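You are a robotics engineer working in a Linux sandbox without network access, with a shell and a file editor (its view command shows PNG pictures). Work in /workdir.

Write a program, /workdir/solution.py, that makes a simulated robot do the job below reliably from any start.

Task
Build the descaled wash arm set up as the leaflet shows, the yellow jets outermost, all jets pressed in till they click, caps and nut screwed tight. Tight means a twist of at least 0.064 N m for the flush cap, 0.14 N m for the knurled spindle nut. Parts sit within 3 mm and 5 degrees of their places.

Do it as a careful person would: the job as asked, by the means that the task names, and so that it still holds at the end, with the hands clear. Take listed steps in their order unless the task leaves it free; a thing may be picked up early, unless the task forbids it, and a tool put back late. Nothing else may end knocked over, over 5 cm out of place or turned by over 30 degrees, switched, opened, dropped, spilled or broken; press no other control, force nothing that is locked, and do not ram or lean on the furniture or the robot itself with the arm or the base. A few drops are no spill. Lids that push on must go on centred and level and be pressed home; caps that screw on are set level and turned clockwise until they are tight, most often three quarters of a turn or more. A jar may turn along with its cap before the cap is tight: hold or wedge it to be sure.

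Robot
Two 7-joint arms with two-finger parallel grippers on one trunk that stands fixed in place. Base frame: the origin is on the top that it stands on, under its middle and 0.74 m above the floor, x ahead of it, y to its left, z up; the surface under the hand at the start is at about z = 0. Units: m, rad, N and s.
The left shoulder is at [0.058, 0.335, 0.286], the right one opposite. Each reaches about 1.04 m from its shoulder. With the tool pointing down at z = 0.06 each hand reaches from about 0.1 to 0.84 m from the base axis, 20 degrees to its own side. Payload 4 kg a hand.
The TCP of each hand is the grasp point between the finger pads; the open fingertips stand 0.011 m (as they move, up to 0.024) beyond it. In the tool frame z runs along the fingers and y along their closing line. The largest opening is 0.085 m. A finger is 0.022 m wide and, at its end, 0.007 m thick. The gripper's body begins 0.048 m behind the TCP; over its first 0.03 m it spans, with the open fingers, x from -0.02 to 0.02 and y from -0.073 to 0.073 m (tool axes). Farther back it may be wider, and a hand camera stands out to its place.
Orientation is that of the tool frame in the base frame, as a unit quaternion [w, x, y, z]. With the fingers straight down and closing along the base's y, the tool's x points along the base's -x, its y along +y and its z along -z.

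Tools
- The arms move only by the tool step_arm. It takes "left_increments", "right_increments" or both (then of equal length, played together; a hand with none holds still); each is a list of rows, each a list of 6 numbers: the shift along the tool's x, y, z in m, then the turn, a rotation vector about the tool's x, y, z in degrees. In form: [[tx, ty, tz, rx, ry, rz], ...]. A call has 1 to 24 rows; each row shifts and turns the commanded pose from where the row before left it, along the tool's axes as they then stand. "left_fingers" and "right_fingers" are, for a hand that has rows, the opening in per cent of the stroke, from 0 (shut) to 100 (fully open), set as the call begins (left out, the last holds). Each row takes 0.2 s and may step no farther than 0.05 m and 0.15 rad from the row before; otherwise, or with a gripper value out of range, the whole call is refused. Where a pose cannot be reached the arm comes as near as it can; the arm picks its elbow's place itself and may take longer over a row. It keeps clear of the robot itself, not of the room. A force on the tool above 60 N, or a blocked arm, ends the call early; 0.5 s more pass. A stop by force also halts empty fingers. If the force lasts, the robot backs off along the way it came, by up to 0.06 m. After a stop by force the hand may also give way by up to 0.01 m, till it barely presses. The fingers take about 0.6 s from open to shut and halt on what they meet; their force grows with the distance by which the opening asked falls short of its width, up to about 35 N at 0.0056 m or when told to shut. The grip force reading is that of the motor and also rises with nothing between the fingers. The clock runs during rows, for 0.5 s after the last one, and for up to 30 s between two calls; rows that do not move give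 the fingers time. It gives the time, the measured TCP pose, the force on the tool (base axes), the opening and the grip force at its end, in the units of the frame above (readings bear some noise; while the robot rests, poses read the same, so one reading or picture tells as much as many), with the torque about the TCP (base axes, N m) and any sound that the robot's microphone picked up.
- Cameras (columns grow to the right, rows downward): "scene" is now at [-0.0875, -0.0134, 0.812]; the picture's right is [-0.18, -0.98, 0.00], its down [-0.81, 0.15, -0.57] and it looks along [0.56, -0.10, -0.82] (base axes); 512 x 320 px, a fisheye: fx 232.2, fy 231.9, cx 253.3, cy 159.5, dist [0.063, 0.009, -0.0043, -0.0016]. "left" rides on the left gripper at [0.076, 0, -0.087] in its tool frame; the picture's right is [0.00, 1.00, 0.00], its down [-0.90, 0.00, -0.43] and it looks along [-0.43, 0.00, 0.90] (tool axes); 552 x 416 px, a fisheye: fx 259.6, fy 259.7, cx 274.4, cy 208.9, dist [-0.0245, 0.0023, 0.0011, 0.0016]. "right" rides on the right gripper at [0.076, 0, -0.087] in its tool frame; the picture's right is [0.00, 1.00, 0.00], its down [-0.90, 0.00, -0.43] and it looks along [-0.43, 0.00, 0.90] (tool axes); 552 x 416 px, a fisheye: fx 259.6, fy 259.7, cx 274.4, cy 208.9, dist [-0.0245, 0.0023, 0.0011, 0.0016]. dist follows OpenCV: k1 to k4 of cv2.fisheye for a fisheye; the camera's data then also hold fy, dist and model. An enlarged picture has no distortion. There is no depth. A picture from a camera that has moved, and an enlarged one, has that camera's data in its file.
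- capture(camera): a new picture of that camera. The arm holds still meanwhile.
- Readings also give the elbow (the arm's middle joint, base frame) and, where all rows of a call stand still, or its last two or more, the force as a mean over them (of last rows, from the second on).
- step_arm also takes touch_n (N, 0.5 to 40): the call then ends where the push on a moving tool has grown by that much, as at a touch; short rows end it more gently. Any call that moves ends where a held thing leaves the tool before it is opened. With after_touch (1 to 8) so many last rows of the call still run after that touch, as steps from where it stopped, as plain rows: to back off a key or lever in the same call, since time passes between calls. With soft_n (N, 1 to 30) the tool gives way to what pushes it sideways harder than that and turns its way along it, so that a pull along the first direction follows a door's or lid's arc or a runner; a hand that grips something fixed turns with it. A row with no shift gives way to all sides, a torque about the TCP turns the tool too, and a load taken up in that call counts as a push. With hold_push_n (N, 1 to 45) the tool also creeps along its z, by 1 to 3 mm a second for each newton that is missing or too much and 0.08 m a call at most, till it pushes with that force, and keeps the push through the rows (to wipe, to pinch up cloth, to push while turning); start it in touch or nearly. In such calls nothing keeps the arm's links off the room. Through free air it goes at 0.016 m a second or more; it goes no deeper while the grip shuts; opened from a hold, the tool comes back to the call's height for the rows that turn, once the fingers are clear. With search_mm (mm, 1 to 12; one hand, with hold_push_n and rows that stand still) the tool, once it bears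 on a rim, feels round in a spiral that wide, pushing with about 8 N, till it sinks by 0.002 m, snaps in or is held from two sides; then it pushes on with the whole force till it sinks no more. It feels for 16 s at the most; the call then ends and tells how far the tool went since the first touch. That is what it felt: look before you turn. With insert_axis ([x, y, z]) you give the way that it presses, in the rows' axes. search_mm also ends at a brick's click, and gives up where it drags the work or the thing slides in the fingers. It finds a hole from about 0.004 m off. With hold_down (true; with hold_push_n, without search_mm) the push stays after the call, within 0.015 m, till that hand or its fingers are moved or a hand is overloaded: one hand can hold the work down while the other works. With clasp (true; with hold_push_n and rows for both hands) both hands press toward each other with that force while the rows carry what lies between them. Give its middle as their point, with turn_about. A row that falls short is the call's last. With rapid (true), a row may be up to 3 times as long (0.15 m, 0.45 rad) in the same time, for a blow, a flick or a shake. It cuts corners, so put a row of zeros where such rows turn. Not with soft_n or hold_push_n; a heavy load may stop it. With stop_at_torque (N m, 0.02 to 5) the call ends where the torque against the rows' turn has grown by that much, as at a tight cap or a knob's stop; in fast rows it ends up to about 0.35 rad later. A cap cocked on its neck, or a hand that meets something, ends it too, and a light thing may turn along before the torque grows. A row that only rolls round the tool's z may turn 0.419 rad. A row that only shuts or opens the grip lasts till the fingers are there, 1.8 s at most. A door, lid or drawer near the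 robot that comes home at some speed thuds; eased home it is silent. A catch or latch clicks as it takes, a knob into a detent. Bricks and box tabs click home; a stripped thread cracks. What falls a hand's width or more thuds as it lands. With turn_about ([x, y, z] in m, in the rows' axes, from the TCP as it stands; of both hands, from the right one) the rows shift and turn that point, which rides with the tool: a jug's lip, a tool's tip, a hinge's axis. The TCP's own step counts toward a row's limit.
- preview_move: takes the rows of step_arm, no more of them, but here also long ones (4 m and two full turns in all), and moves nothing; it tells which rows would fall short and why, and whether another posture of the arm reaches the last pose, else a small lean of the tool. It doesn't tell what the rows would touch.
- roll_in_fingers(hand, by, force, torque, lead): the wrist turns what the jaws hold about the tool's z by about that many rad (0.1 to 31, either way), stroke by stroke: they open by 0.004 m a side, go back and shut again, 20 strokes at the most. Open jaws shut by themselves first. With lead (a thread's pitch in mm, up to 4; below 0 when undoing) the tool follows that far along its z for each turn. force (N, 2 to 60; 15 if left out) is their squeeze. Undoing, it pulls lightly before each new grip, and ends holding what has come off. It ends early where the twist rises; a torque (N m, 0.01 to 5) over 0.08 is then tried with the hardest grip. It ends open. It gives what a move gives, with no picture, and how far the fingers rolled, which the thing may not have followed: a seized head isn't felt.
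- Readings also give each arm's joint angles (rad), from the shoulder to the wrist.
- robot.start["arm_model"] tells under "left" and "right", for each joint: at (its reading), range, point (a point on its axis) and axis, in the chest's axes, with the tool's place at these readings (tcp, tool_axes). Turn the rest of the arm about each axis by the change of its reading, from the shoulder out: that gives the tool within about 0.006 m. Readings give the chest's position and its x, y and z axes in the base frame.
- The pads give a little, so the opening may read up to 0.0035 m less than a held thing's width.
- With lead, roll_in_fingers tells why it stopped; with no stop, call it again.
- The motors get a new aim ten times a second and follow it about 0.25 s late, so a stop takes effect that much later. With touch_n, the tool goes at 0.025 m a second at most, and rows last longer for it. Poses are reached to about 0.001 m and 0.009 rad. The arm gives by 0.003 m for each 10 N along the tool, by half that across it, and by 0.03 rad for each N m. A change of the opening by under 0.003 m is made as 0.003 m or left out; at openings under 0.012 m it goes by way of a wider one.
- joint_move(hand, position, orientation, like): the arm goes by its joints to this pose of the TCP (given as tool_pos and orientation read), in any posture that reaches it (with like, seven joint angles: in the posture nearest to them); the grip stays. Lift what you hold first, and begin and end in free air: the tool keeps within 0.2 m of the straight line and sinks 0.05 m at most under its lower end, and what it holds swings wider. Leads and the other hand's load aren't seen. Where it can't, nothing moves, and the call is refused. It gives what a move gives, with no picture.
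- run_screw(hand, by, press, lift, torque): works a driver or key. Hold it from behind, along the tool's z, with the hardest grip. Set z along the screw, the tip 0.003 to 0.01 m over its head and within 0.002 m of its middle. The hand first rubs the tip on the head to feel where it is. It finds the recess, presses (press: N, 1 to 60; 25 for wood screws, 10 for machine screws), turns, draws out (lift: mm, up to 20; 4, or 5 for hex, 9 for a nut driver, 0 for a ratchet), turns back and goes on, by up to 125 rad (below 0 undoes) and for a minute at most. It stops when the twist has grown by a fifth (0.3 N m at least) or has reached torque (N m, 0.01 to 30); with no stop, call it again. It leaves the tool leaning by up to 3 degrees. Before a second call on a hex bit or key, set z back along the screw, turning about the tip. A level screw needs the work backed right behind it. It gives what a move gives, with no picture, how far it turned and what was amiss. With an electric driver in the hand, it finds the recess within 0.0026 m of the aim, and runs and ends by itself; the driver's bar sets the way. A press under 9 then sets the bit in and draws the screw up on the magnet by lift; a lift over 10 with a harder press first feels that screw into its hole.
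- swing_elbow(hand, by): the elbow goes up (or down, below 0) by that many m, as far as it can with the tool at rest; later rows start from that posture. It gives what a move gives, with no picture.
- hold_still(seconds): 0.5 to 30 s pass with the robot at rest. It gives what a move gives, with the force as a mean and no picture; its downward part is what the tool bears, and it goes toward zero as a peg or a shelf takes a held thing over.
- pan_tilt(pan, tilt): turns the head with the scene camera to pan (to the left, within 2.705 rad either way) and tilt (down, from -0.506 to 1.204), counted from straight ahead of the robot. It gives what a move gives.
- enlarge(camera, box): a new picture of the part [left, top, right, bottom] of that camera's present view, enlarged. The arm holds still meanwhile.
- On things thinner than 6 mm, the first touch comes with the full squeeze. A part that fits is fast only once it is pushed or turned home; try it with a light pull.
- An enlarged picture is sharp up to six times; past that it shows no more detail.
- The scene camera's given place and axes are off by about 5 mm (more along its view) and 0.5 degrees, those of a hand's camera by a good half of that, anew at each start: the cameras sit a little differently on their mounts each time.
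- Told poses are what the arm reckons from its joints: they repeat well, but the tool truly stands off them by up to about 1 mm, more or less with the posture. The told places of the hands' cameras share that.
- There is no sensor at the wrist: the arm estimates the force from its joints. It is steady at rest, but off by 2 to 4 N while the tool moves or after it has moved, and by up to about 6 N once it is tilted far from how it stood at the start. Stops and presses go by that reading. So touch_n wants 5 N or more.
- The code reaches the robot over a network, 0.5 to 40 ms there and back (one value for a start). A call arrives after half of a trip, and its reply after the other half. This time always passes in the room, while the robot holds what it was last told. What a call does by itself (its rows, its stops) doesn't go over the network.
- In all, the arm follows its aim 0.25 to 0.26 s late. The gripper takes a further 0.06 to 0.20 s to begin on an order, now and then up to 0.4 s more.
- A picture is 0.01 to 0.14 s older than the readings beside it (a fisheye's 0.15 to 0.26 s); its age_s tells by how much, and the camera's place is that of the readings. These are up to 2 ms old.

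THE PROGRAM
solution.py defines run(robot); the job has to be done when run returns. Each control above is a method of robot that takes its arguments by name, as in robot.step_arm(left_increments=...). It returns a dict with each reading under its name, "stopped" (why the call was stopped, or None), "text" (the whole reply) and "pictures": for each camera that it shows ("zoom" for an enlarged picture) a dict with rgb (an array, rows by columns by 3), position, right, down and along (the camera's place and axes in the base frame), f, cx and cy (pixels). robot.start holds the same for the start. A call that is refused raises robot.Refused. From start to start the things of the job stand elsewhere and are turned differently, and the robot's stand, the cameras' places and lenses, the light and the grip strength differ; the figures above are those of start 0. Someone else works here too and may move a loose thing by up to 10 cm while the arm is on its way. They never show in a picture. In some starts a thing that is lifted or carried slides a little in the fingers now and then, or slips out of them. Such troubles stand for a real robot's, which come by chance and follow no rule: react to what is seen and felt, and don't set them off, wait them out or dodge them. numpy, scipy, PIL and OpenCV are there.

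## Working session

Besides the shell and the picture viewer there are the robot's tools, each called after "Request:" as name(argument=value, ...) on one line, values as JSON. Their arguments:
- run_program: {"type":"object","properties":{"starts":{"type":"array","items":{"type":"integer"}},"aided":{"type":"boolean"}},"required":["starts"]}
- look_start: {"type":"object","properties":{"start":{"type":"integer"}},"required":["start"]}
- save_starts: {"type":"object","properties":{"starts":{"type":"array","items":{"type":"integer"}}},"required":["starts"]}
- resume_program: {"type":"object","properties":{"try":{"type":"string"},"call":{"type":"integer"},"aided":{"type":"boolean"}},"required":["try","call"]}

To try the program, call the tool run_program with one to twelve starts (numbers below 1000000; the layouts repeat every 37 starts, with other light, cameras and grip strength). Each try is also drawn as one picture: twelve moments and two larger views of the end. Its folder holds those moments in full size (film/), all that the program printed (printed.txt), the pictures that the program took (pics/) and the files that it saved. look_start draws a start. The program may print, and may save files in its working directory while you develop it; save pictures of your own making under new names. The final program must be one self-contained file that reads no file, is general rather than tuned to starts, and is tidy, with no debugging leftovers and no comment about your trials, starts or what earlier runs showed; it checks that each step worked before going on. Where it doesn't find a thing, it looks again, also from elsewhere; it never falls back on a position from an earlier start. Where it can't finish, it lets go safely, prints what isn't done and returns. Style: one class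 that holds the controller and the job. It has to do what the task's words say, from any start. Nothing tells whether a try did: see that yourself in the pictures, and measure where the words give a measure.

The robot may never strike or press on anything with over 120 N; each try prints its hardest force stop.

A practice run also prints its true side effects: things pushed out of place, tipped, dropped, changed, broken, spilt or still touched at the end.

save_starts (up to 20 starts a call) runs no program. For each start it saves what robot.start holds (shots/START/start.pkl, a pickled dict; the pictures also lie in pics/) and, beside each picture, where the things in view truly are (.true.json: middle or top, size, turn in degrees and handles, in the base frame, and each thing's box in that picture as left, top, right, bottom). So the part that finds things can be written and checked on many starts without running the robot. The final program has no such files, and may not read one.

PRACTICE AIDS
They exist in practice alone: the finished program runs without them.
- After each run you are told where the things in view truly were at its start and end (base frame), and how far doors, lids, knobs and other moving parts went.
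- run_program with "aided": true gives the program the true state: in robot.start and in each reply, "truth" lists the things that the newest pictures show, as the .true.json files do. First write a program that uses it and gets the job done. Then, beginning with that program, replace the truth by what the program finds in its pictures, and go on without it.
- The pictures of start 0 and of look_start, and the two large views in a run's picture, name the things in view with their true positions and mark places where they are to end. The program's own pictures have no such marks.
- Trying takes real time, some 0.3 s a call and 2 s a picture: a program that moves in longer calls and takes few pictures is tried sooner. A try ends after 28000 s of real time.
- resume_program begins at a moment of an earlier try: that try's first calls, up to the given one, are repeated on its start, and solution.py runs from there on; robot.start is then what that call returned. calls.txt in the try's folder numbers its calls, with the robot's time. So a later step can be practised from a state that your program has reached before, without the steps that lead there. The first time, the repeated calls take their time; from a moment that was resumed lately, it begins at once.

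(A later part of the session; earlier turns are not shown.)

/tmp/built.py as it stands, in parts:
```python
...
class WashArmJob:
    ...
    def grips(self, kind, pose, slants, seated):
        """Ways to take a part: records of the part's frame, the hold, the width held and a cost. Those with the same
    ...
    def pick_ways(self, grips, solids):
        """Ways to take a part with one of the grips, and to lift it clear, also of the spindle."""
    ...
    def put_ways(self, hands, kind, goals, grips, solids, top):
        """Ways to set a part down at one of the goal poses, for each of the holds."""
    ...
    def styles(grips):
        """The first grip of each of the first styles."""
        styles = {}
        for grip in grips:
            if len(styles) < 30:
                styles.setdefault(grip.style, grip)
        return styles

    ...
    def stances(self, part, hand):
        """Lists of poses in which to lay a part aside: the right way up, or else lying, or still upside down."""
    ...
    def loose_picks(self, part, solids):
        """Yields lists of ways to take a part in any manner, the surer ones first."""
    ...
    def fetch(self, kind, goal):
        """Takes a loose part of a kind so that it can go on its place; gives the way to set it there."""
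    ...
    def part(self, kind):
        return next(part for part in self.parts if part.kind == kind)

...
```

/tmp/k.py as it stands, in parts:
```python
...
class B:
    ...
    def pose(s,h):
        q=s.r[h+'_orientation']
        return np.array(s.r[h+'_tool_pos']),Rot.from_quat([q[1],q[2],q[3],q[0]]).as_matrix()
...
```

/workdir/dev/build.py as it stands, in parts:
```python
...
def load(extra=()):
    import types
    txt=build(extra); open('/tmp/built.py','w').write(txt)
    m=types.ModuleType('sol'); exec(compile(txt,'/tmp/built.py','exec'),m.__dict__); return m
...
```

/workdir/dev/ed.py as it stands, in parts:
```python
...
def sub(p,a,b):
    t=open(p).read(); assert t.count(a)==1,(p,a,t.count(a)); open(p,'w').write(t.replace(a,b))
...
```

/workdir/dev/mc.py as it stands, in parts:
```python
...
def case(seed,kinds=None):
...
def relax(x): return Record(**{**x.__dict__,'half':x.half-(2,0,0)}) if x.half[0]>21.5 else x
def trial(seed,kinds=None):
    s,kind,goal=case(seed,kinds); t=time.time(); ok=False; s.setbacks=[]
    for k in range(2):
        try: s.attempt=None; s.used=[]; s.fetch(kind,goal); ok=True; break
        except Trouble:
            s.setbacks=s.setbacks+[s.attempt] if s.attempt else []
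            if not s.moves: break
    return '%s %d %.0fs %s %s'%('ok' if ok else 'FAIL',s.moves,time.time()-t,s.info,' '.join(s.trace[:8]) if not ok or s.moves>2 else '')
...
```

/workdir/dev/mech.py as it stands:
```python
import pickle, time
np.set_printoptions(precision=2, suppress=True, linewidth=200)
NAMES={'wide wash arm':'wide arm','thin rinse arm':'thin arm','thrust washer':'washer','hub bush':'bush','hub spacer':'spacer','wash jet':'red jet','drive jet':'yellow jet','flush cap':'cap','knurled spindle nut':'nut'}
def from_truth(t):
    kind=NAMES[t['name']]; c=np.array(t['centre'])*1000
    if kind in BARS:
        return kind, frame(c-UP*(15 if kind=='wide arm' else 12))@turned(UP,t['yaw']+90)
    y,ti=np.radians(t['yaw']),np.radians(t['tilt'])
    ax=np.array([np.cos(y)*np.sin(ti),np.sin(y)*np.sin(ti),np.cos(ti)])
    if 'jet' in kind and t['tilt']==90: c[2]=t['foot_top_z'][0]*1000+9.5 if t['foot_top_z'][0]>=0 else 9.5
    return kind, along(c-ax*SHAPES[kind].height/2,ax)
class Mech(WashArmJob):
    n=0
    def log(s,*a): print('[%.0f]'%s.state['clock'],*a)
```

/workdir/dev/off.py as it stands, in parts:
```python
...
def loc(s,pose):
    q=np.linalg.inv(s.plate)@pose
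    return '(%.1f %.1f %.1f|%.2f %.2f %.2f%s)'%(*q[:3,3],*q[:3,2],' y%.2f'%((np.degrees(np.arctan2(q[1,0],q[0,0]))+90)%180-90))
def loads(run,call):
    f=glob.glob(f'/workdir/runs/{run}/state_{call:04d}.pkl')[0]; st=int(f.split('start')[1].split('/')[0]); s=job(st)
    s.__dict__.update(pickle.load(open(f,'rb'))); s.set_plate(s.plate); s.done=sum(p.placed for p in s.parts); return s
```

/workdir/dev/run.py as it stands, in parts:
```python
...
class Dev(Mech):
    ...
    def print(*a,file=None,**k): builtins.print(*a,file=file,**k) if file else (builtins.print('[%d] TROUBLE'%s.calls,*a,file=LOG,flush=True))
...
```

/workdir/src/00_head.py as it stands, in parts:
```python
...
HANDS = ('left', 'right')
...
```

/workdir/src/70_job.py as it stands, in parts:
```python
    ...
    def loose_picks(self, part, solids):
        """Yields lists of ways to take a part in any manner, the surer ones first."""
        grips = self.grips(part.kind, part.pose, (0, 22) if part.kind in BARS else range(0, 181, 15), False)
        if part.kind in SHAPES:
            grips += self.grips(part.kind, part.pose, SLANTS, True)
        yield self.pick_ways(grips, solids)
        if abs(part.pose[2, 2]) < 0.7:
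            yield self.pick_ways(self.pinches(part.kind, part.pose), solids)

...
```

```bash
cd /workdir; ls mc; grep -h -E "^(ok|FAIL) ([3-9]|1[0-9]) " mc/* | grep -E " (2318|3013|3098|3216|3244|3272|3025) " | cut -c1-520; cat dev/off.py
```

```text
a0.txt
a1.txt
b0.txt
b1.txt
c0.txt
c1.txt
f0.txt
ok 6 12s 2318 037_start39/state_1002 cap down free (200.6 259.3 18.1|-0.00 -0.00 -1.00 y-77.17) cap:(180, 1, False) ->(160.0 240.0 18.0|0.00 -0.00 -1.00 y-44.98) cap:(180, 1, False) ->(240.0 240.0 18.0|0.00 -0.00 -1.00 y-44.98) cap:(180, 0, False) ->(260.0 180.0 18.0|0.00 -0.00 -1.00 y30.02) cap:(180, 1, False) ->(260.0 460.0 18.0|0.00 -0.00 -1.00 y15.02)
ok 5 8s 3013 031_start12/state_0946 cap down free (103.5 -277.8 26.5|-0.00 0.00 -1.00 y68.52) cap:(180, 1, False) ->(80.0 -460.0 18.0|0.00 -0.00 -1.00 y-89.89) cap:(180, 1, False) ->(-40.0 -460.0 18.0|0.00 -0.00 -1.00 y30.11) cap:(180, 0, False) ->(-100.0 -460.0 18.0|0.00 -0.00 -1.00 y60.11) cap:(150, 0, False) ->(-50.6 -403.0 14.1|-0.84 0.54 0.00 y-32.84)
FAIL 10 22s 3025 031_start12/state_0354 bush down free (-93.4 256.2 27.1|-0.00 -0.00 -1.00 y-46.50) bush:(180, 1, False) ->(-120.0 280.0 27.0|0.00 -0.00 -1.00 y60.11) bush:(180, 1, False) ->(-140.0 240.0 27.0|0.00 -0.00 -1.00 y60.11) bush:(180, 1, False) ->(-180.0 260.0 27.0|0.00 -0.00 -1.00 y60.11) bush:(180, 1, False) ->(-160.0 300.0 27.0|0.00 -0.00 -1.00 y60.11)
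ok 7 14s 3098 031_start23/state_1023 cap down free (181.8 -180.6 18.1|0.00 -0.00 -1.00 y1.96) cap:(180, 1, False) ->(200.0 -160.0 18.0|0.00 -0.00 -1.00 y-15.00) cap:(180, 1, False) ->(240.0 -120.0 18.0|0.00 -0.00 -1.00 y-30.00) cap:(180, 1, False) ->(240.0 -200.0 18.0|0.00 -0.00 -1.00 y-45.00) cap:(180, 1, False) ->(140.0 -160.0 18.0|0.00 -0.00 -1.00 y0.00)
ok 4 6s 3216 031_start22/state_0923 cap down free (132.9 280.8 26.6|0.00 0.00 -1.00 y-7.67) cap:(180, 1, False) ->(140.0 160.0 18.0|-0.00 -0.00 -1.00 y-30.02) cap:(180, 1, False) ->(240.0 220.0 18.0|-0.00 -0.00 -1.00 y59.98) cap:(135, 0, False) ->(255.0 335.4 14.1|0.60 0.80 0.00 y53.21) cap:(55, 0, True) ->(180.0 460.0 0.0|0.00 0.00 1.00 y-75.02)
ok 5 10s 3244 031_start23/state_0929 cap down free (179.3 179.2 18.1|0.00 0.00 -1.00 y-41.56) cap:(180, 0, False) ->(200.0 180.0 18.0|0.00 -0.00 -1.00 y-60.00) cap:(180, 1, False) ->(140.0 160.0 18.0|0.00 -0.00 -1.00 y-75.00) cap:(180, 0, False) ->(260.0 260.0 18.0|0.00 -0.00 -1.00 y60.00) cap:(135, 0, False) ->(140.8 -148.9 14.1|0.00 -1.00 0.00 y-89.84)
ok 5 8s 3272 042_start35/state_0839 cap down free (287.0 287.0 18.0|0.00 0.00 -1.00 y-2.32) cap:(180, 1, False) ->(260.0 280.0 18.0|-0.00 -0.00 -1.00 y-30.05) cap:(180, 0, False) ->(260.0 340.0 18.0|-0.00 -0.00 -1.00 y-0.05) cap:(180, 1, False) ->(260.0 460.0 18.0|-0.00 -0.00 -1.00 y-15.05) cap:(135, 0, False) ->(117.4 171.8 14.1|-0.01 1.00 0.00 y-89.40)
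import sys,pickle,time,glob,json; sys.path.insert(0,'/workdir/dev')
import numpy as np, build, cv2
np.set_printoptions(precision=2,suppress=True,linewidth=200)
S=build.load(['mech.py']); globals().update({k:v for k,v in S.__dict__.items() if not k.startswith('__')})
def job(s):
    return Mech(Record(start=pickle.load(open(f'/workdir/shots/{s}/start.pkl','rb'))))
def sheet(ims,cols,f='/tmp/v.png',size=None):
    ims=[np.ascontiguousarray(np.clip(i,0,255).astype(np.uint8)) for i in ims]
    ims=[np.dstack([i]*3) if i.ndim==2 else i for i in ims]
    if size: ims=[cv2.resize(i,(size,int(size*i.shape[0]/i.shape[1])),interpolation=cv2.INTER_AREA if size<i.shape[1] else cv2.INTER_CUBIC) for i in ims]
    h=max(i.shape[0] for i in ims); w=max(i.shape[1] for i in ims); rows=(len(ims)+cols-1)//cols
    M=np.zeros((rows*h,cols*w,3),np.uint8)
    for k,i in enumerate(ims): M[k//cols*h:k//cols*h+i.shape[0],k%cols*w:k%cols*w+i.shape[1]]=i
    cv2.imwrite(f,M[...,::-1])
def label(im,t,p=(4,14)):
    im=np.ascontiguousarray(np.clip(im,0,255).astype(np.uint8)); cv2.putText(im,str(t),p,0,0.45,(0,0,0),3); cv2.putText(im,str(t),p,0,0.45,(255,255,0),1); return im
def yaw_of(T): return np.degrees(np.arctan2(T[1,0],T[0,0]))
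def views(run,tag='*'):
    return [Record(**{**pickle.load(open(f,'rb')),'slopes':{}}) for f in sorted(glob.glob(f'/workdir/runs/{run}/v*_{tag}.pkl'))]
def overlay(s,v,kind,pose,z=1,crop=None,col=(255,0,255),im=None):
    if im is None: im=cv2.resize(v.rgb,None,fx=z,fy=z,interpolation=cv2.INTER_CUBIC)
    p,_=visible_edges(FIGURES[kind],carry(np.linalg.inv(pose),s.eye(v)[:3,3]))
    px=(s.project(v,carry(pose,p))+.5)*z-.5
    for x,y in px.round().astype(int):
        if 0<=x<im.shape[1] and 0<=y<im.shape[0]: im[max(y-1,0):y+1,max(x-1,0):x+1]=col
    return im
RUNS={int(r.split('start')[-1]):r.split('/')[-1] for r in sorted(glob.glob('/workdir/runs/02[12]_*'))}

def circle_regress(s,items,circles):
    """items: (view,pose); circles: (x,y,r,z) -> fitted dr,dz,dx,dy and found share"""
    for name,group in circles.items():
        A,b,w=[],[],[];tot=0;fd=0
        for x,y,r,z in group:
            out=turned(UP,np.linspace(0,360,40,endpoint=False))[:,:3,0]; pts=np.array([x,y,z])+r*out
            for v,pose,kind in items:
                eye=s.eye(v) if not hasattr(v,'eye') else v.eye
                ok=visible(FIGURES[kind],pts+0.05*(out+UP*(1 if z>0 else -1)),carry(np.linalg.inv(pose),eye[:3,3]))
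                if not ok.any(): continue
                P=carry(pose,pts[ok]); n,o,d,sc=s.seek_edges(v,eye,P,np.cross(UP,out[ok])@pose[:3,:3].T,1.5)
                loc=carry(np.linalg.inv(eye),P); push=np.column_stack([n,-np.sum(n*loc[:,:2],1)/loc[:,2]])@eye[:3,:3].T@pose[:3,:3]
                A.append(np.column_stack([(push*out[ok]).sum(1),push[:,2],push[:,0]*np.sign(x),push[:,1]*np.sign(y)])); b.append(o); w.append(np.maximum(d,0)); tot+=(d>=0).sum()
        if not A: continue
        A,b,w=map(np.concatenate,(A,b,w)); x=np.zeros(4)
        for sg in (1,.7,.5,.35,.3,.3,.3,.3):
            ww=w/(1+((b-A@x)/sg)**2)**2; x=np.linalg.solve(A.T@(A*ww[:,None])+0.1*np.eye(4),A.T@(ww*b))
        print('  ',name,'r %.2f z %.2f dx %.2f dy %.2f'%(group[0][2]+x[0],group[0][3]+x[1],x[2],x[3]),'found %.2f'%((w*(np.abs(b-A@x)<0.4)).sum()/max(tot,1)),tot)
def cjob(st):
    s=job(st); cal=pickle.load(open('/workdir/dev/cal.pkl','rb'))
    for h in HANDS: s.mounts[h]=cal[st,h][1]
    P=cal[st,'right'][0].copy(); P[2,3]=0; s.set_plate(P)
    return s
def centre_of(kind,pose): return carry(pose,(0,0,SHAPES[kind].height/2))
def loadv(run,n):
    f=glob.glob(f'/workdir/runs/{run}/v{n:03d}_*.pkl')[0]; d=pickle.load(open(f,'rb')); v=Record(**{**d,'slopes':{}})
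    st=int(f.split('start')[1].split('/')[0]); s=job(st); s.mounts=v.mounts; s.offsets=v.offsets; s.set_plate(v.plate); s.parts=v.parts; s.fixtures=v.fixtures; s.held=v.held
    if v.held: 
        k=v.held.part.kind; m=min((p for p in s.parts if p.kind==k),key=lambda p:np.linalg.norm(p.pose-v.held.part.pose)); s.held.part=m
    return s,v
def loc(s,pose):
    q=np.linalg.inv(s.plate)@pose
    return '(%.1f %.1f %.1f|%.2f %.2f %.2f%s)'%(*q[:3,3],*q[:3,2],' y%.2f'%((np.degrees(np.arctan2(q[1,0],q[0,0]))+90)%180-90))
def loads(run,call):
    f=glob.glob(f'/workdir/runs/{run}/state_{call:04d}.pkl')[0]; st=int(f.split('start')[1].split('/')[0]); s=job(st)
    s.__dict__.update(pickle.load(open(f,'rb'))); s.set_plate(s.plate); s.done=sum(p.placed for p in s.parts); return s
```

```bash
cd /workdir; cat > /tmp/t1.py <<'E'
from mc import *
import collections
for seed in (2318,3013,3098,3244,3272,3025):
    s,kind,goal=case(seed); part=s.target; s.setbacks=[]; s.used=[]
    solids=s.solids(part)
    g=s.grips(kind,part.pose,range(0,181,15),False)
    picks=next(s.loose_picks(part,solids))
    print(s.info); print(' grips',collections.Counter(x.style[0] for x in g))
    print(' picks',collections.Counter((p.hand,p.grip.style[0]) for p in picks))
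    st=s.stances(part,picks[0].hand); print(' places',[loc(s,p) for p in st[0]])
    for h in HANDS:
        sty=s.styles(p.grip for p in picks if p.hand==h)
        puts=s.put_ways([h],kind,st[1],list(sty.values()),solids,60)
        print(' ',h,collections.Counter(p.grip.style for p in puts))
E
./pp /tmp/t1.py
```

```text
2318 037_start39/state_1002 cap down free (200.6 259.3 18.1|-0.00 -0.00 -1.00 y-77.17)
 grips Counter({120: 96, 135: 96, 150: 96, 165: 96, 180: 96})
 picks Counter({('right', 180): 279, ('left', 180): 236, ('left', 165): 164, ('right', 165): 109})
 places ['(240.0 240.0 0.0|0.00 0.00 1.00 y0.02)', '(140.0 160.0 0.0|0.00 0.00 1.00 y0.02)', '(260.0 460.0 0.0|0.00 0.00 1.00 y0.02)', '(140.0 -160.0 0.0|0.00 0.00 1.00 y0.02)', '(160.0 240.0 0.0|0.00 0.00 1.00 y0.02)', '(260.0 100.0 0.0|0.00 0.00 1.00 y0.02)']
  left Counter()
  right Counter()
3013 037_start56/state_0498 red jet lie free (-59.8 -122.1 9.6|-0.69 0.73 0.00 y-46.49)
 grips Counter({30: 4, 45: 4, 60: 4, 75: 4, 90: 4, 105: 4, 120: 4, 135: 4, 150: 4})
 picks Counter({('left', 90): 16, ('left', 75): 16, ('left', 60): 16, ('left', 64): 16, ('left', 105): 11, ('left', 55): 8, ('left', 120): 8, ('left', 45): 6, ('right', 45): 3})
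 places ['(-153.0 -100.0 9.5|1.00 0.00 0.00 y0.03)', '(-151.3 -106.5 9.5|0.87 0.50 0.00 y30.03)', '(-146.5 -111.3 9.5|0.50 0.87 0.00 y60.03)', '(-140.0 -113.0 9.5|-0.00 1.00 0.00 y-89.97)', '(-133.5 -111.3 9.5|-0.50 0.87 0.00 y-59.97)', '(-128.7 -106.5 9.5|-0.87 0.50 0.00 y-29.97)', '(-127.0 -100.0 9.5|-1.00 -0.00 0.00 y0.03)', '(-128.7 -93.5 9.5|-0.87 -0.50 0.00 y30.03)', '(-133.5 -88.7 9.5|-0.50 -0.87 0.00 y60.03)', '(-140.0 -87.0 9.5|0.00 -1.00 0.00 y-89.97)', '(-146.5 -88.7 9.5|0.50 -0.87 0.00 y-59.97)', '(-151.3 -93.5 9.5|0.87 -0.50 0.00 y-29.97)', '(127.0 160.0 9.5|1.00 0.00 0.00 y0.03)', '(128.7 153.5 9.5|0.87 0.50 0.00 y30.03)', '(133.5 148.7 9.5|0.50 0.87 0.00 y60.03)', '(140.0 147.0 9.5|-0.00 1.00 0.00 y-89.97)', '(146.5 148.7 9.5|-0.50 0.87 0.00 y-59.97)', '(151.3 153.5 9.5|-0.87 0.50 0.00 y-29.97)', '(153.0 160.0 9.5|-1.00 -0.00 0.00 y0.03)', '(151.3 166.5 9.5|-0.87 -0.50 0.00 y30.03)', '(146.5 171.3 9.5|-0.50 -0.87 0.00 y60.03)', '(140.0 173.0 9.5|0.00 -1.00 0.00 y-89.97)', '(133.5 171.3 9.5|0.50 -0.87 0.00 y-59.97)', '(128.7 166.5 9.5|0.87 -0.50 0.00 y-29.97)', '(-153.0 40.0 9.5|1.00 0.00 0.00 y0.03)', '(-151.3 33.5 9.5|0.87 0.50 0.00 y30.03)', '(-146.5 28.7 9.5|0.50 0.87 0.00 y60.03)', '(-140.0 27.0 9.5|-0.00 1.00 0.00 y-89.97)', '(-133.5 28.7 9.5|-0.50 0.87 0.00 y-59.97)', '(-128.7 33.5 9.5|-0.87 0.50 0.00 y-29.97)', '(-127.0 40.0 9.5|-1.00 -0.00 0.00 y0.03)', '(-128.7 46.5 9.5|-0.87 -0.50 0.00 y30.03)', '(-133.5 51.3 9.5|-0.50 -0.87 0.00 y60.03)', '(-140.0 53.0 9.5|0.00 -1.00 0.00 y-89.97)', '(-146.5 51.3 9.5|0.50 -0.87 0.00 y-59.97)', '(-151.3 46.5 9.5|0.87 -0.50 0.00 y-29.97)', '(-153.0 120.0 9.5|1.00 0.00 0.00 y0.03)', '(-151.3 113.5 9.5|0.87 0.50 0.00 y30.03)', '(-146.5 108.7 9.5|0.50 0.87 0.00 y60.03)', '(-140.0 107.0 9.5|-0.00 1.00 0.00 y-89.97)',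 '(-133.5 108.7 9.5|-0.50 0.87 0.00 y-59.97)', '(-128.7 113.5 9.5|-0.87 0.50 0.00 y-29.97)', '(-127.0 120.0 9.5|-1.00 -0.00 0.00 y0.03)', '(-128.7 126.5 9.5|-0.87 -0.50 0.00 y30.03)', '(-133.5 131.3 9.5|-0.50 -0.87 0.00 y60.03)', '(-140.0 133.0 9.5|0.00 -1.00 0.00 y-89.97)', '(-146.5 131.3 9.5|0.50 -0.87 0.00 y-59.97)', '(-151.3 126.5 9.5|0.87 -0.50 0.00 y-29.97)', '(247.0 380.0 9.5|1.00 0.00 0.00 y0.03)', '(248.7 373.5 9.5|0.87 0.50 0.00 y30.03)', '(253.5 368.7 9.5|0.50 0.87 0.00 y60.03)', '(260.0 367.0 9.5|-0.00 1.00 0.00 y-89.97)', '(266.5 368.7 9.5|-0.50 0.87 0.00 y-59.97)', '(271.3 373.5 9.5|-0.87 0.50 0.00 y-29.97)', '(273.0 380.0 9.5|-1.00 -0.00 0.00 y0.03)', '(271.3 386.5 9.5|-0.87 -0.50 0.00 y30.03)', '(266.5 391.3 9.5|-0.50 -0.87 0.00 y60.03)', '(260.0 393.0 9.5|0.00 -1.00 0.00 y-89.97)', '(253.5 391.3 9.5|0.50 -0.87 0.00 y-59.97)', '(248.7 386.5 9.5|0.87 -0.50 0.00 y-29.97)', '(-193.0 180.0 9.5|1.00 0.00 0.00 y0.03)', '(-191.3 173.5 9.5|0.87 0.50 0.00 y30.03)', '(-186.5 168.7 9.5|0.50 0.87 0.00 y60.03)', '(-180.0 167.0 9.5|-0.00 1.00 0.00 y-89.97)', '(-173.5 168.7 9.5|-0.50 0.87 0.00 y-59.97)', '(-168.7 173.5 9.5|-0.87 0.50 0.00 y-29.97)', '(-167.0 180.0 9.5|-1.00 -0.00 0.00 y0.03)', '(-168.7 186.5 9.5|-0.87 -0.50 0.00 y30.03)', '(-173.5 191.3 9.5|-0.50 -0.87 0.00 y60.03)', '(-180.0 193.0 9.5|0.00 -1.00 0.00 y-89.97)', '(-186.5 191.3 9.5|0.50 -0.87 0.00 y-59.97)', '(-191.3 186.5 9.5|0.87 -0.50 0.00 y-29.97)']Traceback (most recent call last):
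  File "/tmp/t1.py", line 13, in <module>
    puts=s.put_ways([h],kind,st[1],list(sty.values()),solids,60)
                             ~~^^^
IndexError: list index out of range
```

```bash
cd /workdir; cat src/42_fit.py; sed -n 1,94p src/40_pic.py
```

```text
    # ---- Fitting figures to the edges in pictures

    @staticmethod
    def slopes(colours, blur):
        """Colour gradients along the columns and the rows."""
        smooth = cv2.GaussianBlur(colours.astype(np.float32), (0, 0), blur)
        return [cv2.Sobel(smooth, -1, *order, scale=1 / 8) for order in ((1, 0), (0, 1))]

    def seek_edges(self, view, eye, points, directions, span):
        """For points of a figure's edges: the edge's normal in the picture, how many mm off along it a real edge
        lies, how distinct that is (-1 where the point is out of view), and the size of a pixel there."""
        pixels = self.project(view, points, eye)
        normals = unit(self.project(view, points + 0.1 * directions, eye) - pixels)[:, ::-1] * (1, -1)
        scale = np.maximum((points - eye[:3, 3]) @ eye[:3, 2], 1) / view.focus[0]
        coarse = 2 ** int(np.clip(math.log2(span / np.median(scale) / 3), 0, 2))
        if coarse not in view.slopes:
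            view.slopes[coarse] = [slope * coarse ** 0.7 for slope in self.slopes(view.rgb, 1.1 * coarse)]
        reach = np.clip(span / np.median(scale) / coarse, 1.5, 30)
        steps = np.arange(-math.ceil(reach) - 1, math.ceil(reach) + 2)
        places = pixels[:, None] + normals[:, None] * steps[:, None] * coarse
        right, down = (self.sample(slope, places) for slope in view.slopes[coarse])
        cos, sin = normals.T[:, :, None, None]
        strength = np.linalg.norm(right * cos + down * sin, axis=2)
        clean = np.maximum(strength - 1.5 * np.linalg.norm(right * sin - down * cos, axis=2), 0)[:, 1:-1]
        before, here, after = strength[:, :-2], strength[:, 1:-1], strength[:, 2:]
        peaks = (here > before) & (here >= after)
        offsets = steps[1:-1] + peaks * 0.5 * (after - before) / np.maximum(2 * here - before - after, 1e-6)
        distinct = peaks * clean ** 2 / (clean ** 2 + 2.25)
        best = np.arange(len(points)), np.argmax(
            distinct * (1 + clean) ** 0.3 * np.exp(-(offsets / reach) ** 2), axis=1)
        seen = (self.sample(view.free, places[:, [0, -1]]) > 0).all(axis=1)
        return normals, offsets[best] * coarse * scale, np.where(seen, distinct[best], -1), scale

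    def fit(self, kind, pose, views, freedom, span=2.0, axes=np.eye(3), mount=0.0, solids=()):
        """Moves a figure until its edges lie on those in the pictures. Gives its pose, the share of its edges that
        are found, and the camera's mount. freedom: how far the pose may be off along and about the axes, in mm and
        degrees; span: how far off edges are sought at first; mount: how far the camera may sit off its place;
        solids: what may hide edges."""
        thing, pivot = FIGURES[kind], frame(carry(pose, 10 * UP), axes)
        play = np.concatenate([freedom, mount * np.array([0.5, 0.5, 1, 0.08, 0.08, 0.08]), [0.5, 0.5] * len(views)])
        values, start, moved = np.zeros(len(play)), np.linalg.inv(pivot) @ pose, np.eye(4)
        for span in np.geomspace(span, 0.5, 3 + round(4 * math.log(span / 0.5))):
            normal, pull, shares = np.eye(len(play)), -values / np.maximum(play, 1e-9), []
            for k, view in enumerate(views):
                own = slice(12 + 2 * k, 14 + 2 * k)
                eye = self.eye(view) @ moved @ frame((*values[own], 0))
                points, directions = visible_edges(thing, carry(np.linalg.inv(pose), eye[:3, 3]))
                points = carry(pose, points)
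                free = ~self.hidden(eye[:3, 3], points, solids, 0.0)
                if not free.any():
                    shares.append(0.0)
                    continue
                points, directions = points[free], directions[free] @ pose[:3, :3].T
                normals, offsets, distinct, scale = self.seek_edges(view, eye, points, directions, span)
                local = carry(np.linalg.inv(eye), points)
                push = np.column_stack([normals, -np.sum(normals * local[:, :2], axis=1) / local[:, 2]])
                shift, rows = push @ eye[:3, :3].T @ axes, np.zeros((len(points), len(play)))
                rows[:, :12] = np.hstack([shift, np.radians(np.cross(carry(np.linalg.inv(pivot), points), shift)),
                                          -push, -np.radians(np.cross(local, push))])
                rows[:, own] = -normals
                rows *= play
                distinct = np.maximum(distinct, 0) / max(np.sum(distinct >= 0), 40)
                weights = 200 * distinct / (1 + (offsets / (0.7 * np.maximum(span, scale))) ** 2) ** 2
                normal, pull = normal + rows.T @ (rows * weights[:, None]), pull + rows.T @ (weights * offsets)
                shares.append(distinct @ np.exp(-(offsets / np.maximum(0.5, 0.8 * scale)) ** 2))
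            values += play * np.linalg.solve(normal, pull)
            pose = pivot @ frame(values[:3]) @ turned(values[3:6], 1) @ start
            moved = frame(values[6:9]) @ turned(values[9:12], 1)
        return Record(kind=kind, pose=pose, support=np.mean(shares), mount=self.mounts[views[0].camera] @ moved)

    # ---- Recognising round parts

    @staticmethod
    def likeness(kind, colours):
        """How well colours suit a kind of thing, from 0 to 1."""
        red, green, blue = np.moveaxis(colours, -1, 0) / (colours.max(axis=-1) + 12)
        hues = {'red': (red - np.maximum(green, blue) - 0.3) / 0.15, 'blue': (blue - red - 0.3) / 0.15,
                'yellow': np.minimum(np.minimum(red, green) - blue - 0.28, red - green + 0.1) / 0.12,
                'green': (green - np.maximum(red, blue) - 0.14) / 0.12}
        if kind in HUES:
            return np.clip(hues[HUES[kind]], 0, 1)
        shade = {'cap': (125 - colours.max(axis=-1)) / 60, 'washer': (colours.min(axis=-1) - 60) / 40,
                 'nut': (colours.max(axis=-1) - 40) / 40}[kind]
        if kind == 'nut':
            hues['blue'] = np.minimum(hues['blue'], 0.5)
        return np.clip(np.minimum(shade, 1 - np.max(list(hues.values()), axis=0)), 0, 1)

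    def edge_field(self, colours, seen):
        """Direction of the edges as a complex number of twice their normal's angle, as large as they are distinct."""
        right, down = self.slopes(colours, 0.8)
        slope = down + 1j * right
        parts = np.dstack([(slope ** 2).sum(axis=2).real, (slope ** 2).sum(axis=2).imag, (abs(slope) ** 2).sum(axis=2)])
        real, imaginary, size = cv2.GaussianBlur(parts, (0, 0), 0.6).transpose(2, 0, 1)
        size += 0.25 * cv2.dilate(size, np.ones((5, 5), np.uint8))
        return (real + 1j * imaginary) / (size + 2.25) * cv2.erode(seen.astype(np.uint8), np.ones((5, 5), np.uint8))

    @staticmethod
    def template(kind, pose, eye, flat, margin):
        """How a round part looks from a place, as three layers of weights for the edge field's two parts and for the
        colour. flat: from places to cells; margin: the number of cells on each side of the middle."""
        layers = np.zeros((3, 2 * margin + 1, 2 * margin + 1), np.float32)
        points, directions = visible_edges(FIGURES[kind], carry(np.linalg.inv(pose), eye))
        runs = directions @ pose[:3, :3].T @ flat @ (1, 1j)
        wanted = -runs ** 2 / (abs(runs) + 1e-6) / (abs(runs).sum() + 15)
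        cells = tuple((carry(pose, points) @ flat).round().astype(int).T + margin)
        np.add.at(layers[0], cells, wanted.real)
        np.add.at(layers[1], cells, wanted.imag)
        rings = (carry(pose, SHAPES[kind].rings) @ flat).round().astype(np.int32)[..., ::-1] + margin
        for pair in zip(rings, rings[1:]):
            cv2.fillConvexPoly(layers[2], cv2.convexHull(np.vstack(pair)), 1)
        halo = cv2.dilate(layers[2], np.ones((9, 9), np.uint8)) - layers[2]
        layers[2] = 0.6 * layers[2] / layers[2].sum() - 0.6 * (kind in HUES) * halo / halo.sum()
        return np.dstack(layers)

    def guesses(self, kind, views, centre, reach=13.0, pitch=0.8):
        """The poses near a place in which a round part best explains the pictures."""
        shape, half, margin = SHAPES[kind], round((reach + 8) / pitch), round(26 / pitch)
        poses = TILTS[TILTS[:, 2, 2] > (-0.01 if shape.symmetric else -2)] @ frame(-shape.height / 2 * UP)
        sight = unit(self.eye(views[0])[:3, 3] - centre)
        steps = np.arange(-reach, reach + 0.1, pitch)
        shifts = np.array(list(itertools.product(steps, steps, np.arange(-12, 19, 1.5 * pitch))))
        shifts = shifts[:, :2] @ along(centre, sight)[:3, :2].T + shifts[:, 2:] * sight
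        feet = np.array([self.foot_level(kind, pose) for pose in poses])[:, None] + centre[2] + shifts[:, 2]
        scores = 0.03 * np.minimum(feet + 1, 0)
        extent = (-half - margin - 0.25) * pitch, (half + margin + 0.3) * pitch
        for view in views:
            eye = self.eye(view)[:3, 3]
            plane = along(centre, eye - centre)
            colours, seen = self.from_above(view, table_grid(plane, extent, extent, pitch / 2, 0))
            colours, seen = cv2.resize(colours, None, fx=0.5, fy=0.5, interpolation=cv2.INTER_AREA), seen[::2, ::2]
            field, flat = self.edge_field(colours, seen), plane[:3, :2] / pitch
            layers = np.dstack([field.real, field.imag, np.where(seen, self.likeness(kind, colours), 0.5)])
            maps = [cv2.matchTemplate(layers.astype(np.float32), self.template(kind, pose, eye - centre, flat, margin),
                                      cv2.TM_CCORR) for pose in poses]
            rows, columns = np.clip((shifts @ flat).round().astype(int) + half, 0, 2 * half).T
            scores += np.array(maps)[:, rows, columns] / len(views)
        best, found = scores.max(axis=1), []
        for _ in range(6):
            k = np.argmax(best)
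            found.append(frame(centre + shifts[np.argmax(scores[k])]) @ poses[k])
            best[angle_between(poses[:, :3, 2], poses[k, :3, 2]) < 22] = -np.inf
        return found

    # ---- Pictures

    def picture(self, camera, shot, depth=np.inf):
        """A camera's picture with its lens, its told pose and a mask of where the robot does not hide the view
        up to a depth."""
        left, _, right = np.linalg.svd(np.column_stack([shot['right'], shot['down'], shot['along']]))
        view = Record(camera=camera, rgb=np.ascontiguousarray(shot['rgb']),
                      told=frame(np.multiply(shot['position'], 1000) - self.offsets[camera], left @ right),
                      focus=np.array([shot['f'], shot.get('fy', shot['f'])]), middle=np.array([shot['cx'], shot['cy']]),
                      lens=shot['dist'] if shot.get('model') == 'fisheye' else None)
        spheres = [(*place, 22) for place in np.linspace(*MAST, 30)] + [(0, 0, 20, 52), (30, 0, 95, 45)]
        for hand in HANDS:
            for start, end, radius in self.capsules(hand)[:3 if hand == camera else None]:
                spheres += [(*place, radius) for place in np.linspace(start, end, 8)]
            spheres += [(*self.arms[hand].base[:2], height, 52) for height in (15, 60, 110)]
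        if camera in HANDS:
            own = np.vstack(hand_spheres(self.opening(camera)))
            own = own[(own[:, 0] < 30) & (own[:, 2] > -100)]
            spheres += list(np.column_stack([carry(self.tool(camera), own[:, :3]), own[:, 3]]))
        view.free, view.slopes = np.ones(view.rgb.shape[:2], np.uint8), {}
        spheres = np.array(spheres)
        self.mask(view, spheres[np.linalg.norm(spheres[:, :3] - view.told[:3, 3], axis=1) - spheres[:, 3] < depth])
        return view

    def eye(self, view):
        return view.told @ self.mounts[view.camera]

    def project(self, view, points, eye=None):
        """Pixels of points; those behind the camera fall far outside of the picture."""
        local = carry(np.linalg.inv(self.eye(view) if eye is None else eye), points)
        if view.lens is None:
            return view.middle + view.focus * local[..., :2] / np.maximum(local[..., 2:], 1.0)
        spread = np.maximum(np.linalg.norm(local[..., :2], axis=-1, keepdims=True), 1e-9)
        angle = np.minimum(np.arctan2(spread, local[..., 2:]), 1.6)
        bent = angle * np.polyval(np.append(view.lens[::-1], 1), angle ** 2)
        return view.middle + view.focus * local[..., :2] * bent / spread

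    def mask(self, view, spheres):
        eye = self.eye(view)
        rays = spheres[:, :3] - eye[:3, 3]
        across = unit(np.cross(rays, eye[:3, 0] + 0.01))
        upright = unit(np.cross(rays, across))
        turn = np.linspace(0, 2 * np.pi, 12, endpoint=False)[:, None, None]
        rims = spheres[:, :3] + 1.08 * spheres[:, 3:] * (across * np.cos(turn) + upright * np.sin(turn))
        ahead = rays @ eye[:3, 2] > np.maximum(0.2 * np.linalg.norm(rays, axis=1), spheres[:, 3])
        for rim in np.swapaxes(self.project(view, rims[:, ahead]), 0, 1):
            cv2.fillConvexPoly(view.free, np.clip(rim, -3000, 3000).round().astype(np.int32), 0)

    @staticmethod
    def sample(image, pixels):
        pixels = np.clip(pixels, -9, 9999).astype(np.float32)
        return cv2.remap(image, pixels[..., 0], pixels[..., 1], cv2.INTER_LINEAR)

    def from_above(self, view, grid):
        """The picture's colours at a grid of points, and where these are in view."""
        pixels = self.project(view, grid)
        seen = self.sample(view.free.astype(np.float32), pixels) > 0.99
        return self.sample(view.rgb.astype(np.float32), pixels), seen

    @staticmethod
    def match_outline(evidence, grid, pitch, paint, reach, yaws):
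        """Best pose on the grid for a template; paint gives its weights at x and y of its own frame."""
        steps = np.arange(-(reach // pitch), reach // pitch + 1) * pitch
        rows, columns = np.meshgrid(steps, steps, indexing='ij')
        basis = frame(axes=np.column_stack([unit(grid[1, 0] - grid[0, 0]), unit(grid[0, 1] - grid[0, 0]), UP]))
        best = (-np.inf, None)
        for yaw in yaws:
            cos, sin = math.cos(math.radians(yaw)), math.sin(math.radians(yaw))
            weights = paint(cos * rows + sin * columns, cos * columns - sin * rows).astype(np.float32)
            scores = cv2.filter2D(evidence.astype(np.float32), -1, weights, borderType=cv2.BORDER_CONSTANT)
            spot = np.unravel_index(np.argmax(scores), scores.shape)
            score = scores[spot] / weights[weights > 0].sum()
            if score > best[0]:
                best = (score, frame(grid[spot] * (1, 1, 0)) @ basis @ turned(UP, yaw))
        return best

    def find_plate(self, views):
        """The plate's rough pose: a dark strip with a bright collar in its middle."""
        pitch = 4.0
        grid = table_grid(np.eye(4), (50, 750), (-600, 800), pitch, 10)
        evidence, weight = 0.0, 0.0
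        for view in views:
            colours, seen = self.from_above(view, grid)
            if seen.mean() > 0.05:
                table = np.percentile(colours[seen], 70, axis=0)
                dark = np.clip((0.62 - (colours / table).max(axis=2)) / 0.1, -1, 1)
                evidence, weight = evidence + dark * seen, weight + seen

        def paint(x, y):
            outside = np.maximum(np.abs(x) - 35, np.abs(y) - 200)
            return np.select([np.hypot(x, y) < 22, outside < 0, outside < 20], [-1.0, 1.0, -0.6 - (np.abs(y) > 200)])
        evidence = evidence / np.maximum(weight, 1) + 0.6 * (weight > 0)
        return self.match_outline(evidence, grid, pitch, paint, 230, np.arange(-75, 76, 1.5))
```

```bash
cd /workdir; cat > /tmp/e.py <<'E'
from ed import *
sub('src/70_job.py','''        """Yields lists of ways to take a part in any manner, the surer ones first."""
''','''        """Yields lists of ways to take a part in any manner, the more useful ones first."""
        if part.pose[2, 2] < -0.7:
            yield self.pick_ways(self.grips(part.kind, part.pose, (120, 135, 150), False), solids)
''')
E
./pp /tmp/e.py; cat > /tmp/t2.py <<'E'
from mc import *
for seed in map(int,sys.argv[1:]): print(trial(seed,None if seed<3000 else ['cap','nut','bush'])[:420],flush=True)
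E
grep -h " 30[0-9][0-9] " mc/c0.txt | awk '{print $6}' | sort | uniq -c
(./pp /tmp/t2.py 2318 3013 3098 3216 > /tmp/a.txt &  ./pp /tmp/t2.py 3244 3272 3025 > /tmp/b.txt; wait); cat /tmp/a.txt /tmp/b.txt
```

```text
ok 2 2s 2318 037_start39/state_1002 cap down free (200.6 259.3 18.1|-0.00 -0.00 -1.00 y-77.17) 
ok 2 2s 3013 031_start12/state_0946 cap down free (103.5 -277.8 26.5|-0.00 0.00 -1.00 y68.52) 
ok 2 2s 3098 031_start23/state_1023 cap down free (181.8 -180.6 18.1|0.00 -0.00 -1.00 y1.96) 
ok 2 2s 3216 031_start22/state_0923 cap down free (132.9 280.8 26.6|0.00 0.00 -1.00 y-7.67) 
ok 2 2s 3244 031_start23/state_0929 cap down free (179.3 179.2 18.1|0.00 0.00 -1.00 y-41.56) 
ok 2 2s 3272 042_start35/state_0839 cap down free (287.0 287.0 18.0|0.00 0.00 -1.00 y-2.32) 
ok 1 2s 3025 031_start12/state_0354 bush down free (-93.4 256.2 27.1|-0.00 -0.00 -1.00 y-46.50) 
```

```bash
cd /workdir; cat > /tmp/t3.py <<'E'
from mc import *
s=loads('042_start28',1215); s.__class__=Sim; s.trace=[]; s.rng=np.random.default_rng(0)
w=pickle.load(open('/tmp/w28.pkl','rb')); print(type(w))
s.fixtures=[relax(s.fixtures[0])]+s.fixtures[1:]
p=[p for p in s.parts if p.kind=='washer' and not p.placed]
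print([loc(s,q.pose) for q in p])
p[0].pose=w if isinstance(w,np.ndarray) else w.pose
print(loc(s,p[0].pose)); s.setbacks=[]; s.used=[]
try: s.fetch('washer',s.goal(0,128)); print('ok')
except Trouble as t: print(t)
print(s.trace)
E
./pp /tmp/t3.py; grep -n "=== STEP cap" runs/042_start35/log.txt | head -3; awk '$2>1360 && $2<1380' runs/042_start35/calls.txt | head; head -3 runs/042_start35/calls.txt; ls runs | tail -3
```

```text
<class 'numpy.ndarray'>
['(-140.3 200.0 0.1|0.00 0.00 1.00 y-0.08)']
(257.3 -37.3 12.1|-0.75 -0.05 0.66 y14.37)
ok
['washer:(25, 0, True)']
156:[839 1372] === STEP cap (0.1 -178.8 58.0|0.00 0.00 1.00 y0.00) cpu 76
187:[962 1654] === STEP cap (-0.9 177.2 58.0|0.00 0.00 1.00 y0.00) cpu 85
230:[1134 1915] === STEP cap (-0.9 177.2 58.0|0.00 0.00 1.00 y0.00) cpu 104
834 1365.0 s joint_move
835 1366.9 s step_arm
836 1366.9 s enlarge
837 1370.8 s joint_move
838 1371.9 s step_arm
839 1371.9 s enlarge
840 1376.8 s joint_move
1 3.0 s joint_move
2 5.7 s joint_move
3 8.2 s joint_move
040_start36
042_start28
042_start35
```

```bash
cd /workdir; sed -n 156,200p runs/042_start35/log.txt | cut -c1-200; ./mk 042_start35 839; tail -2 solution.py
```

```text
[839 1372] === STEP cap (0.1 -178.8 58.0|0.00 0.00 1.00 y0.00) cpu 76
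[839 1372] ASIDE cap (59.8 -214.9 20.0|0.02 0.00 -1.00 y-0.06)
[839 1372] take cap right (120, 1) open 44.2 cost 2.2 (59.8 -214.9 20.0|0.02 0.00 -1.00 y-0.06)
[853 1396]    hover fit 0.66 [106] [-0.33  0.13  0.01] gap 28.1
[859 1406]    grip sup 0.54 v[107] 18 moved [-0.33  0.46  0.16] [-0.05  0.74 -0.08] (-135.5 127.7 39.8|-0.50 -0.87 -0.01 y24.84) TRUE (-131.5 115.4 39.2|-0.95 0.33 -0.02 y-19.05)[0.023, 0.055]
[863 1410]    lower to 19.1 left 0.3 (-135.0 127.6 19.4|-0.51 -0.86 0.00 y52.40) F [-0.7  0.3  0.2] 
[864 1412]    lower to 13.1 left 1.2 (-134.6 127.9 14.3|-0.51 -0.86 0.00 y48.98) F [-1.1 -0.5  3.3] 
[875 1436] measure cap True sup 0.66 v[108, 109] (-133.7 126.0 14.7|-0.50 -0.87 -0.03 y60.14) TRUE (-130.2 113.8 14.0|-0.87 0.50 0.00 y-30.05)[0.0, 0.028]
[875 1436] aside done True
[875 1436] ASIDE cap (171.1 -266.1 8.6|-0.00 -0.00 1.00 y-47.59)
[875 1436] take cap right (0, 1) open 44.2 cost 0.4 (171.1 -266.1 8.6|-0.00 -0.00 1.00 y-47.59)
[889 1460]    hover fit 0.85 [110] [ 0.31 -0.19 -0.13] gap 27.7
[895 1466]    grip sup 0.79 v[111] 1 moved [-0.44  0.46  0.76] [-0.05 -0.31 -0.  ] (239.5 78.6 25.1|0.00 0.00 1.00 y44.89) TRUE (240.0 78.9 25.0|0.00 0.00 1.00 y-0.05)[0.025, 0.043]
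[899 1470]    lower to 5.0 left -1.1 (239.6 79.3 3.9|0.00 0.00 1.00 y44.89) F [-0.6 -1.2 -0.6] 
[900 1472]    lower to -1.0 left 0.6 (240.3 80.0 -0.4|0.00 0.00 1.00 y44.89) F [0.  0.3 0.7] 
[909 1486] measure cap True sup 0.80 v[112, 113] (240.3 80.0 0.3|-0.00 -0.00 1.00 y50.70) TRUE (241.0 79.9 0.0|0.00 0.00 1.00 y-0.05)[0.0, 0.018]
[909 1486] aside done True
[909 1486] take cap left (0, 1) open 44.2 cost 0.8 (240.3 80.0 0.3|-0.00 -0.00 1.00 y50.70)
[914 1506] LEG left [0.775, 0.012, -1.206, 0.417, 0.033, 0.475, -1.679] [0.701, 0.0, -0.001, 0.196, 0.009, 0.152, -1.491] now [0.19, 0.019, -0.618, 0.182, 0.185, 0.147, -1.562] other [0.546, -0.312, 2
[926 1523]    hover fit 0.87 [114] [ 0.26 -0.   -0.04] gap 27.7
[932 1529]    grip sup 0.73 v[115] 1 moved [-0.27 -0.47  0.67] [-0.01 -0.28 -0.  ] (-10.8 -189.0 91.7|0.01 0.01 1.00 y45.05) TRUE (-10.4 -188.8 92.0|0.02 0.00 1.00 y2.95)[0.092, 0.11]
[935 1532]    base 0.72 (-1.1 0.3 37.9|0.00 0.00 1.00 y0.15) spin (-0.6 -177.7 57.9|0.00 0.00 1.00 y44.93)
[936 1533]    lower to 72.0 left -0.3 (0.1 -177.9 71.7|0.00 -0.00 1.00 y44.95) F [1.5 0.5 1.4] 
[939 1536]    lower to 65.0 left 1.0 (-0.8 -177.8 66.0|0.00 -0.00 1.00 y44.95) F [0.  0.2 1.8] 
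[940 1538]    lower to 57.0 left 5.0 (-0.9 -177.8 62.0|-0.00 0.00 1.00 y44.95) F [ 0.2 -0.1  2.3] stop
[941 1539]    step_arm None stopped in row 2 (left hand): the torque grew by the amount asked; the (-0.5 -177.8 90.2|0.01 -0.00 -1.00 y38.48) F [ 0.6 -1.   2.1] M [0.23, 0.01, -0.15] q [ 1.27  1.03  0
[949 1606]    roll_in_fingers 12.584 the twist at the wrist rose to the torque asked for (0.0 -176.8 86.1|-0.01 -0.00 -1.00 y-79.50) F [ 0.4 -0.4  0.6] M [0.16, 0.18, -0.05] q [ 1.18  1.05 -0.22  0.87
[950 1618]    roll_in_fingers 0.035 the twist at the wrist rose to the torque asked for (0.1 -177.0 86.1|-0.00 -0.00 -1.00 y-88.35) F [-0.5 -2.   0.7] M [0.43, -0.08, -0.04] q [ 1.17  1.05 -0.25  0.86
[951 1630]    roll_in_fingers 0.035 the twist at the wrist rose to the torque asked for (-0.4 -177.5 86.3|0.00 0.00 -1.00 y83.05) F [-0.5 -0.4  1.5] M [0.02, 0.03, -0.24] q [ 1.16  1.06 -0.28  0.86  0
[954 1633] tightened True
[962 1654] measure cap True sup 0.79 v[116, 117] (-0.5 -177.8 58.3|-0.00 0.00 1.00 y0.00) TRUE (-1.3 -176.8 58.0|0.00 0.00 1.00 y-0.05)[0.058, 0.076]
[962 1654] === STEP cap (-0.9 177.2 58.0|0.00 0.00 1.00 y0.00) cpu 85
[962 1654] ASIDE cap (-133.7 126.0 14.7|-0.50 -0.87 -0.03 y60.14)
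[962 1654] take cap right (120, 0) open 44.2 cost 0.6 (-133.7 126.0 14.7|-0.50 -0.87 -0.03 y60.14)
[983 1705]    hover fit 0.65 [118] [-0.09 -0.    0.08] gap 28.1
[987 1709]    grip sup 0.82 v[119] 1 moved [ 0.43 -0.51  0.31] [ 0.01  1.48 -0.02] (-132.4 183.7 38.5|-0.86 -0.50 0.03 y32.13) TRUE (-144.4 171.5 37.7|0.50 0.87 0.03 y59.95)[0.023, 0.053]
[991 1712]    lower to 19.1 left -0.2 (-131.7 183.8 18.9|-0.87 -0.50 0.00 y68.90) F [-1.6  1.3 -1.6] 
[992 1714]    lower to 13.1 left 1.5 (-131.8 184.1 14.6|-0.87 -0.50 0.00 y68.90) F [-2.1  1.3  2.3] 
[1001 1729] measure cap True sup 0.70 v[120, 121] (-133.2 187.3 14.3|-0.86 -0.50 -0.01 y31.58) TRUE (-136.4 175.5 14.0|-0.50 0.87 0.00 y-60.05)[-0.003, 0.031]
[1001 1729] aside done True
[1001 1729] ASIDE cap (-133.2 187.3 14.3|-0.86 -0.50 -0.01 y31.58)
[1001 1729] take cap right (120, 0) open 44.2 cost 0.5 (-133.2 187.3 14.3|-0.86 -0.50 -0.01 y31.58)
[1011 1746]    hover fit 0.67 [122] [0.12 0.11 0.17] gap 27.1
[1016 1749]    grip sup 0.85 v[123] 1 moved [ 0.14 -0.57  0.25] [ 0.04  0.71 -0.07] (-132.4 203.4 39.3|-0.87 -0.50 0.01 y18.40) TRUE (-136.2 191.1 38.8|-0.41 0.91 0.02 y-66.05)[0.022, 0.056]
[1020 1752]    lower to 19.1 left -0.7 (-133.0 203.8 18.4|-0.87 -0.50 -0.00 y88.79) F [-1.5  1.8 -0.8] 
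RESUME=None
RESUME=('042_start35',839)
```

Request:
resume_program(try="042_start35", call=839)

```text
start 35: the program ran to its end; ended at 2514 s after 523 calls; force stops 0; side effects: none; picture: runs/043_start35/film.png
truly, at the start (base frame, m): wide wash arm middle [0.374, -0.099, 0.029], turned -91.0 degrees; thin rinse arm middle [0.444, -0.1, 0.026], turned -91.0 degrees; thrust washer middle [0.405, 0.312, 0.004], turned 11.0 degrees; thrust washer middle [0.521, 0.143, 0.004], turned 95.0 degrees; hub bush middle [0.303, 0.291, 0.014], turned -77.0 degrees; hub bush middle [0.179, 0.142, 0.014], turned -17.0 degrees; hub spacer middle [0.476, 0.285, 0.012], turned -29.0 degrees; drive jet middle [0.327, -0.519, 0.01], turned -133.0 degrees; wash jet middle [0.323, -0.178, 0.01], turned -131.0 degrees; wash jet middle [0.488, -0.431, 0.01], turned -107.0 degrees; wash jet middle [0.201, -0.386, 0.013], turned -164.0 degrees; wash jet middle [0.188, -0.495, 0.01], turned -16.0 degrees; drive jet middle [0.479, -0.507, 0.01], turned -178.0 degrees; flush cap middle [0.32, -0.335, 0.009], turned 43.0 degrees; flush cap middle [0.431, -0.386, 0.017], turned -72.0 degrees; knurled spindle nut middle [0.654, 0.128, 0.011], turned 87.0 degrees
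truly, at the end (base frame, m): wide wash arm middle [0.26, -0.12, 0.053], turned -90.0 degrees; thin rinse arm middle [0.261, -0.12, 0.107], turned -90.0 degrees; thrust washer middle [0.26, -0.12, 0.132], turned -81.0 degrees; thrust washer middle [0.26, -0.12, 0.034], turned 25.0 degrees; hub bush middle [0.26, -0.119, 0.115], turned 105.0 degrees; hub bush middle [0.26, -0.12, 0.058], turned 12.0 degrees; hub spacer middle [0.26, -0.12, 0.083], turned -104.0 degrees; drive jet middle [0.26, -0.252, 0.072], turned -60.0 degrees; wash jet middle [0.26, -0.068, 0.072], turned -23.0 degrees; wash jet middle [0.26, -0.028, 0.072], turned 40.0 degrees; wash jet middle [0.26, -0.212, 0.072], turned 116.0 degrees; wash jet middle [0.26, -0.172, 0.072], turned -31.0 degrees; drive jet middle [0.26, 0.012, 0.072], turned 15.0 degrees; flush cap middle [0.26, 0.058, 0.067], turned 109.0 degrees; flush cap middle [0.26, -0.298, 0.067], turned 4.0 degrees; knurled spindle nut middle [0.26, -0.12, 0.148], turned 12.0 degrees
DONE
```

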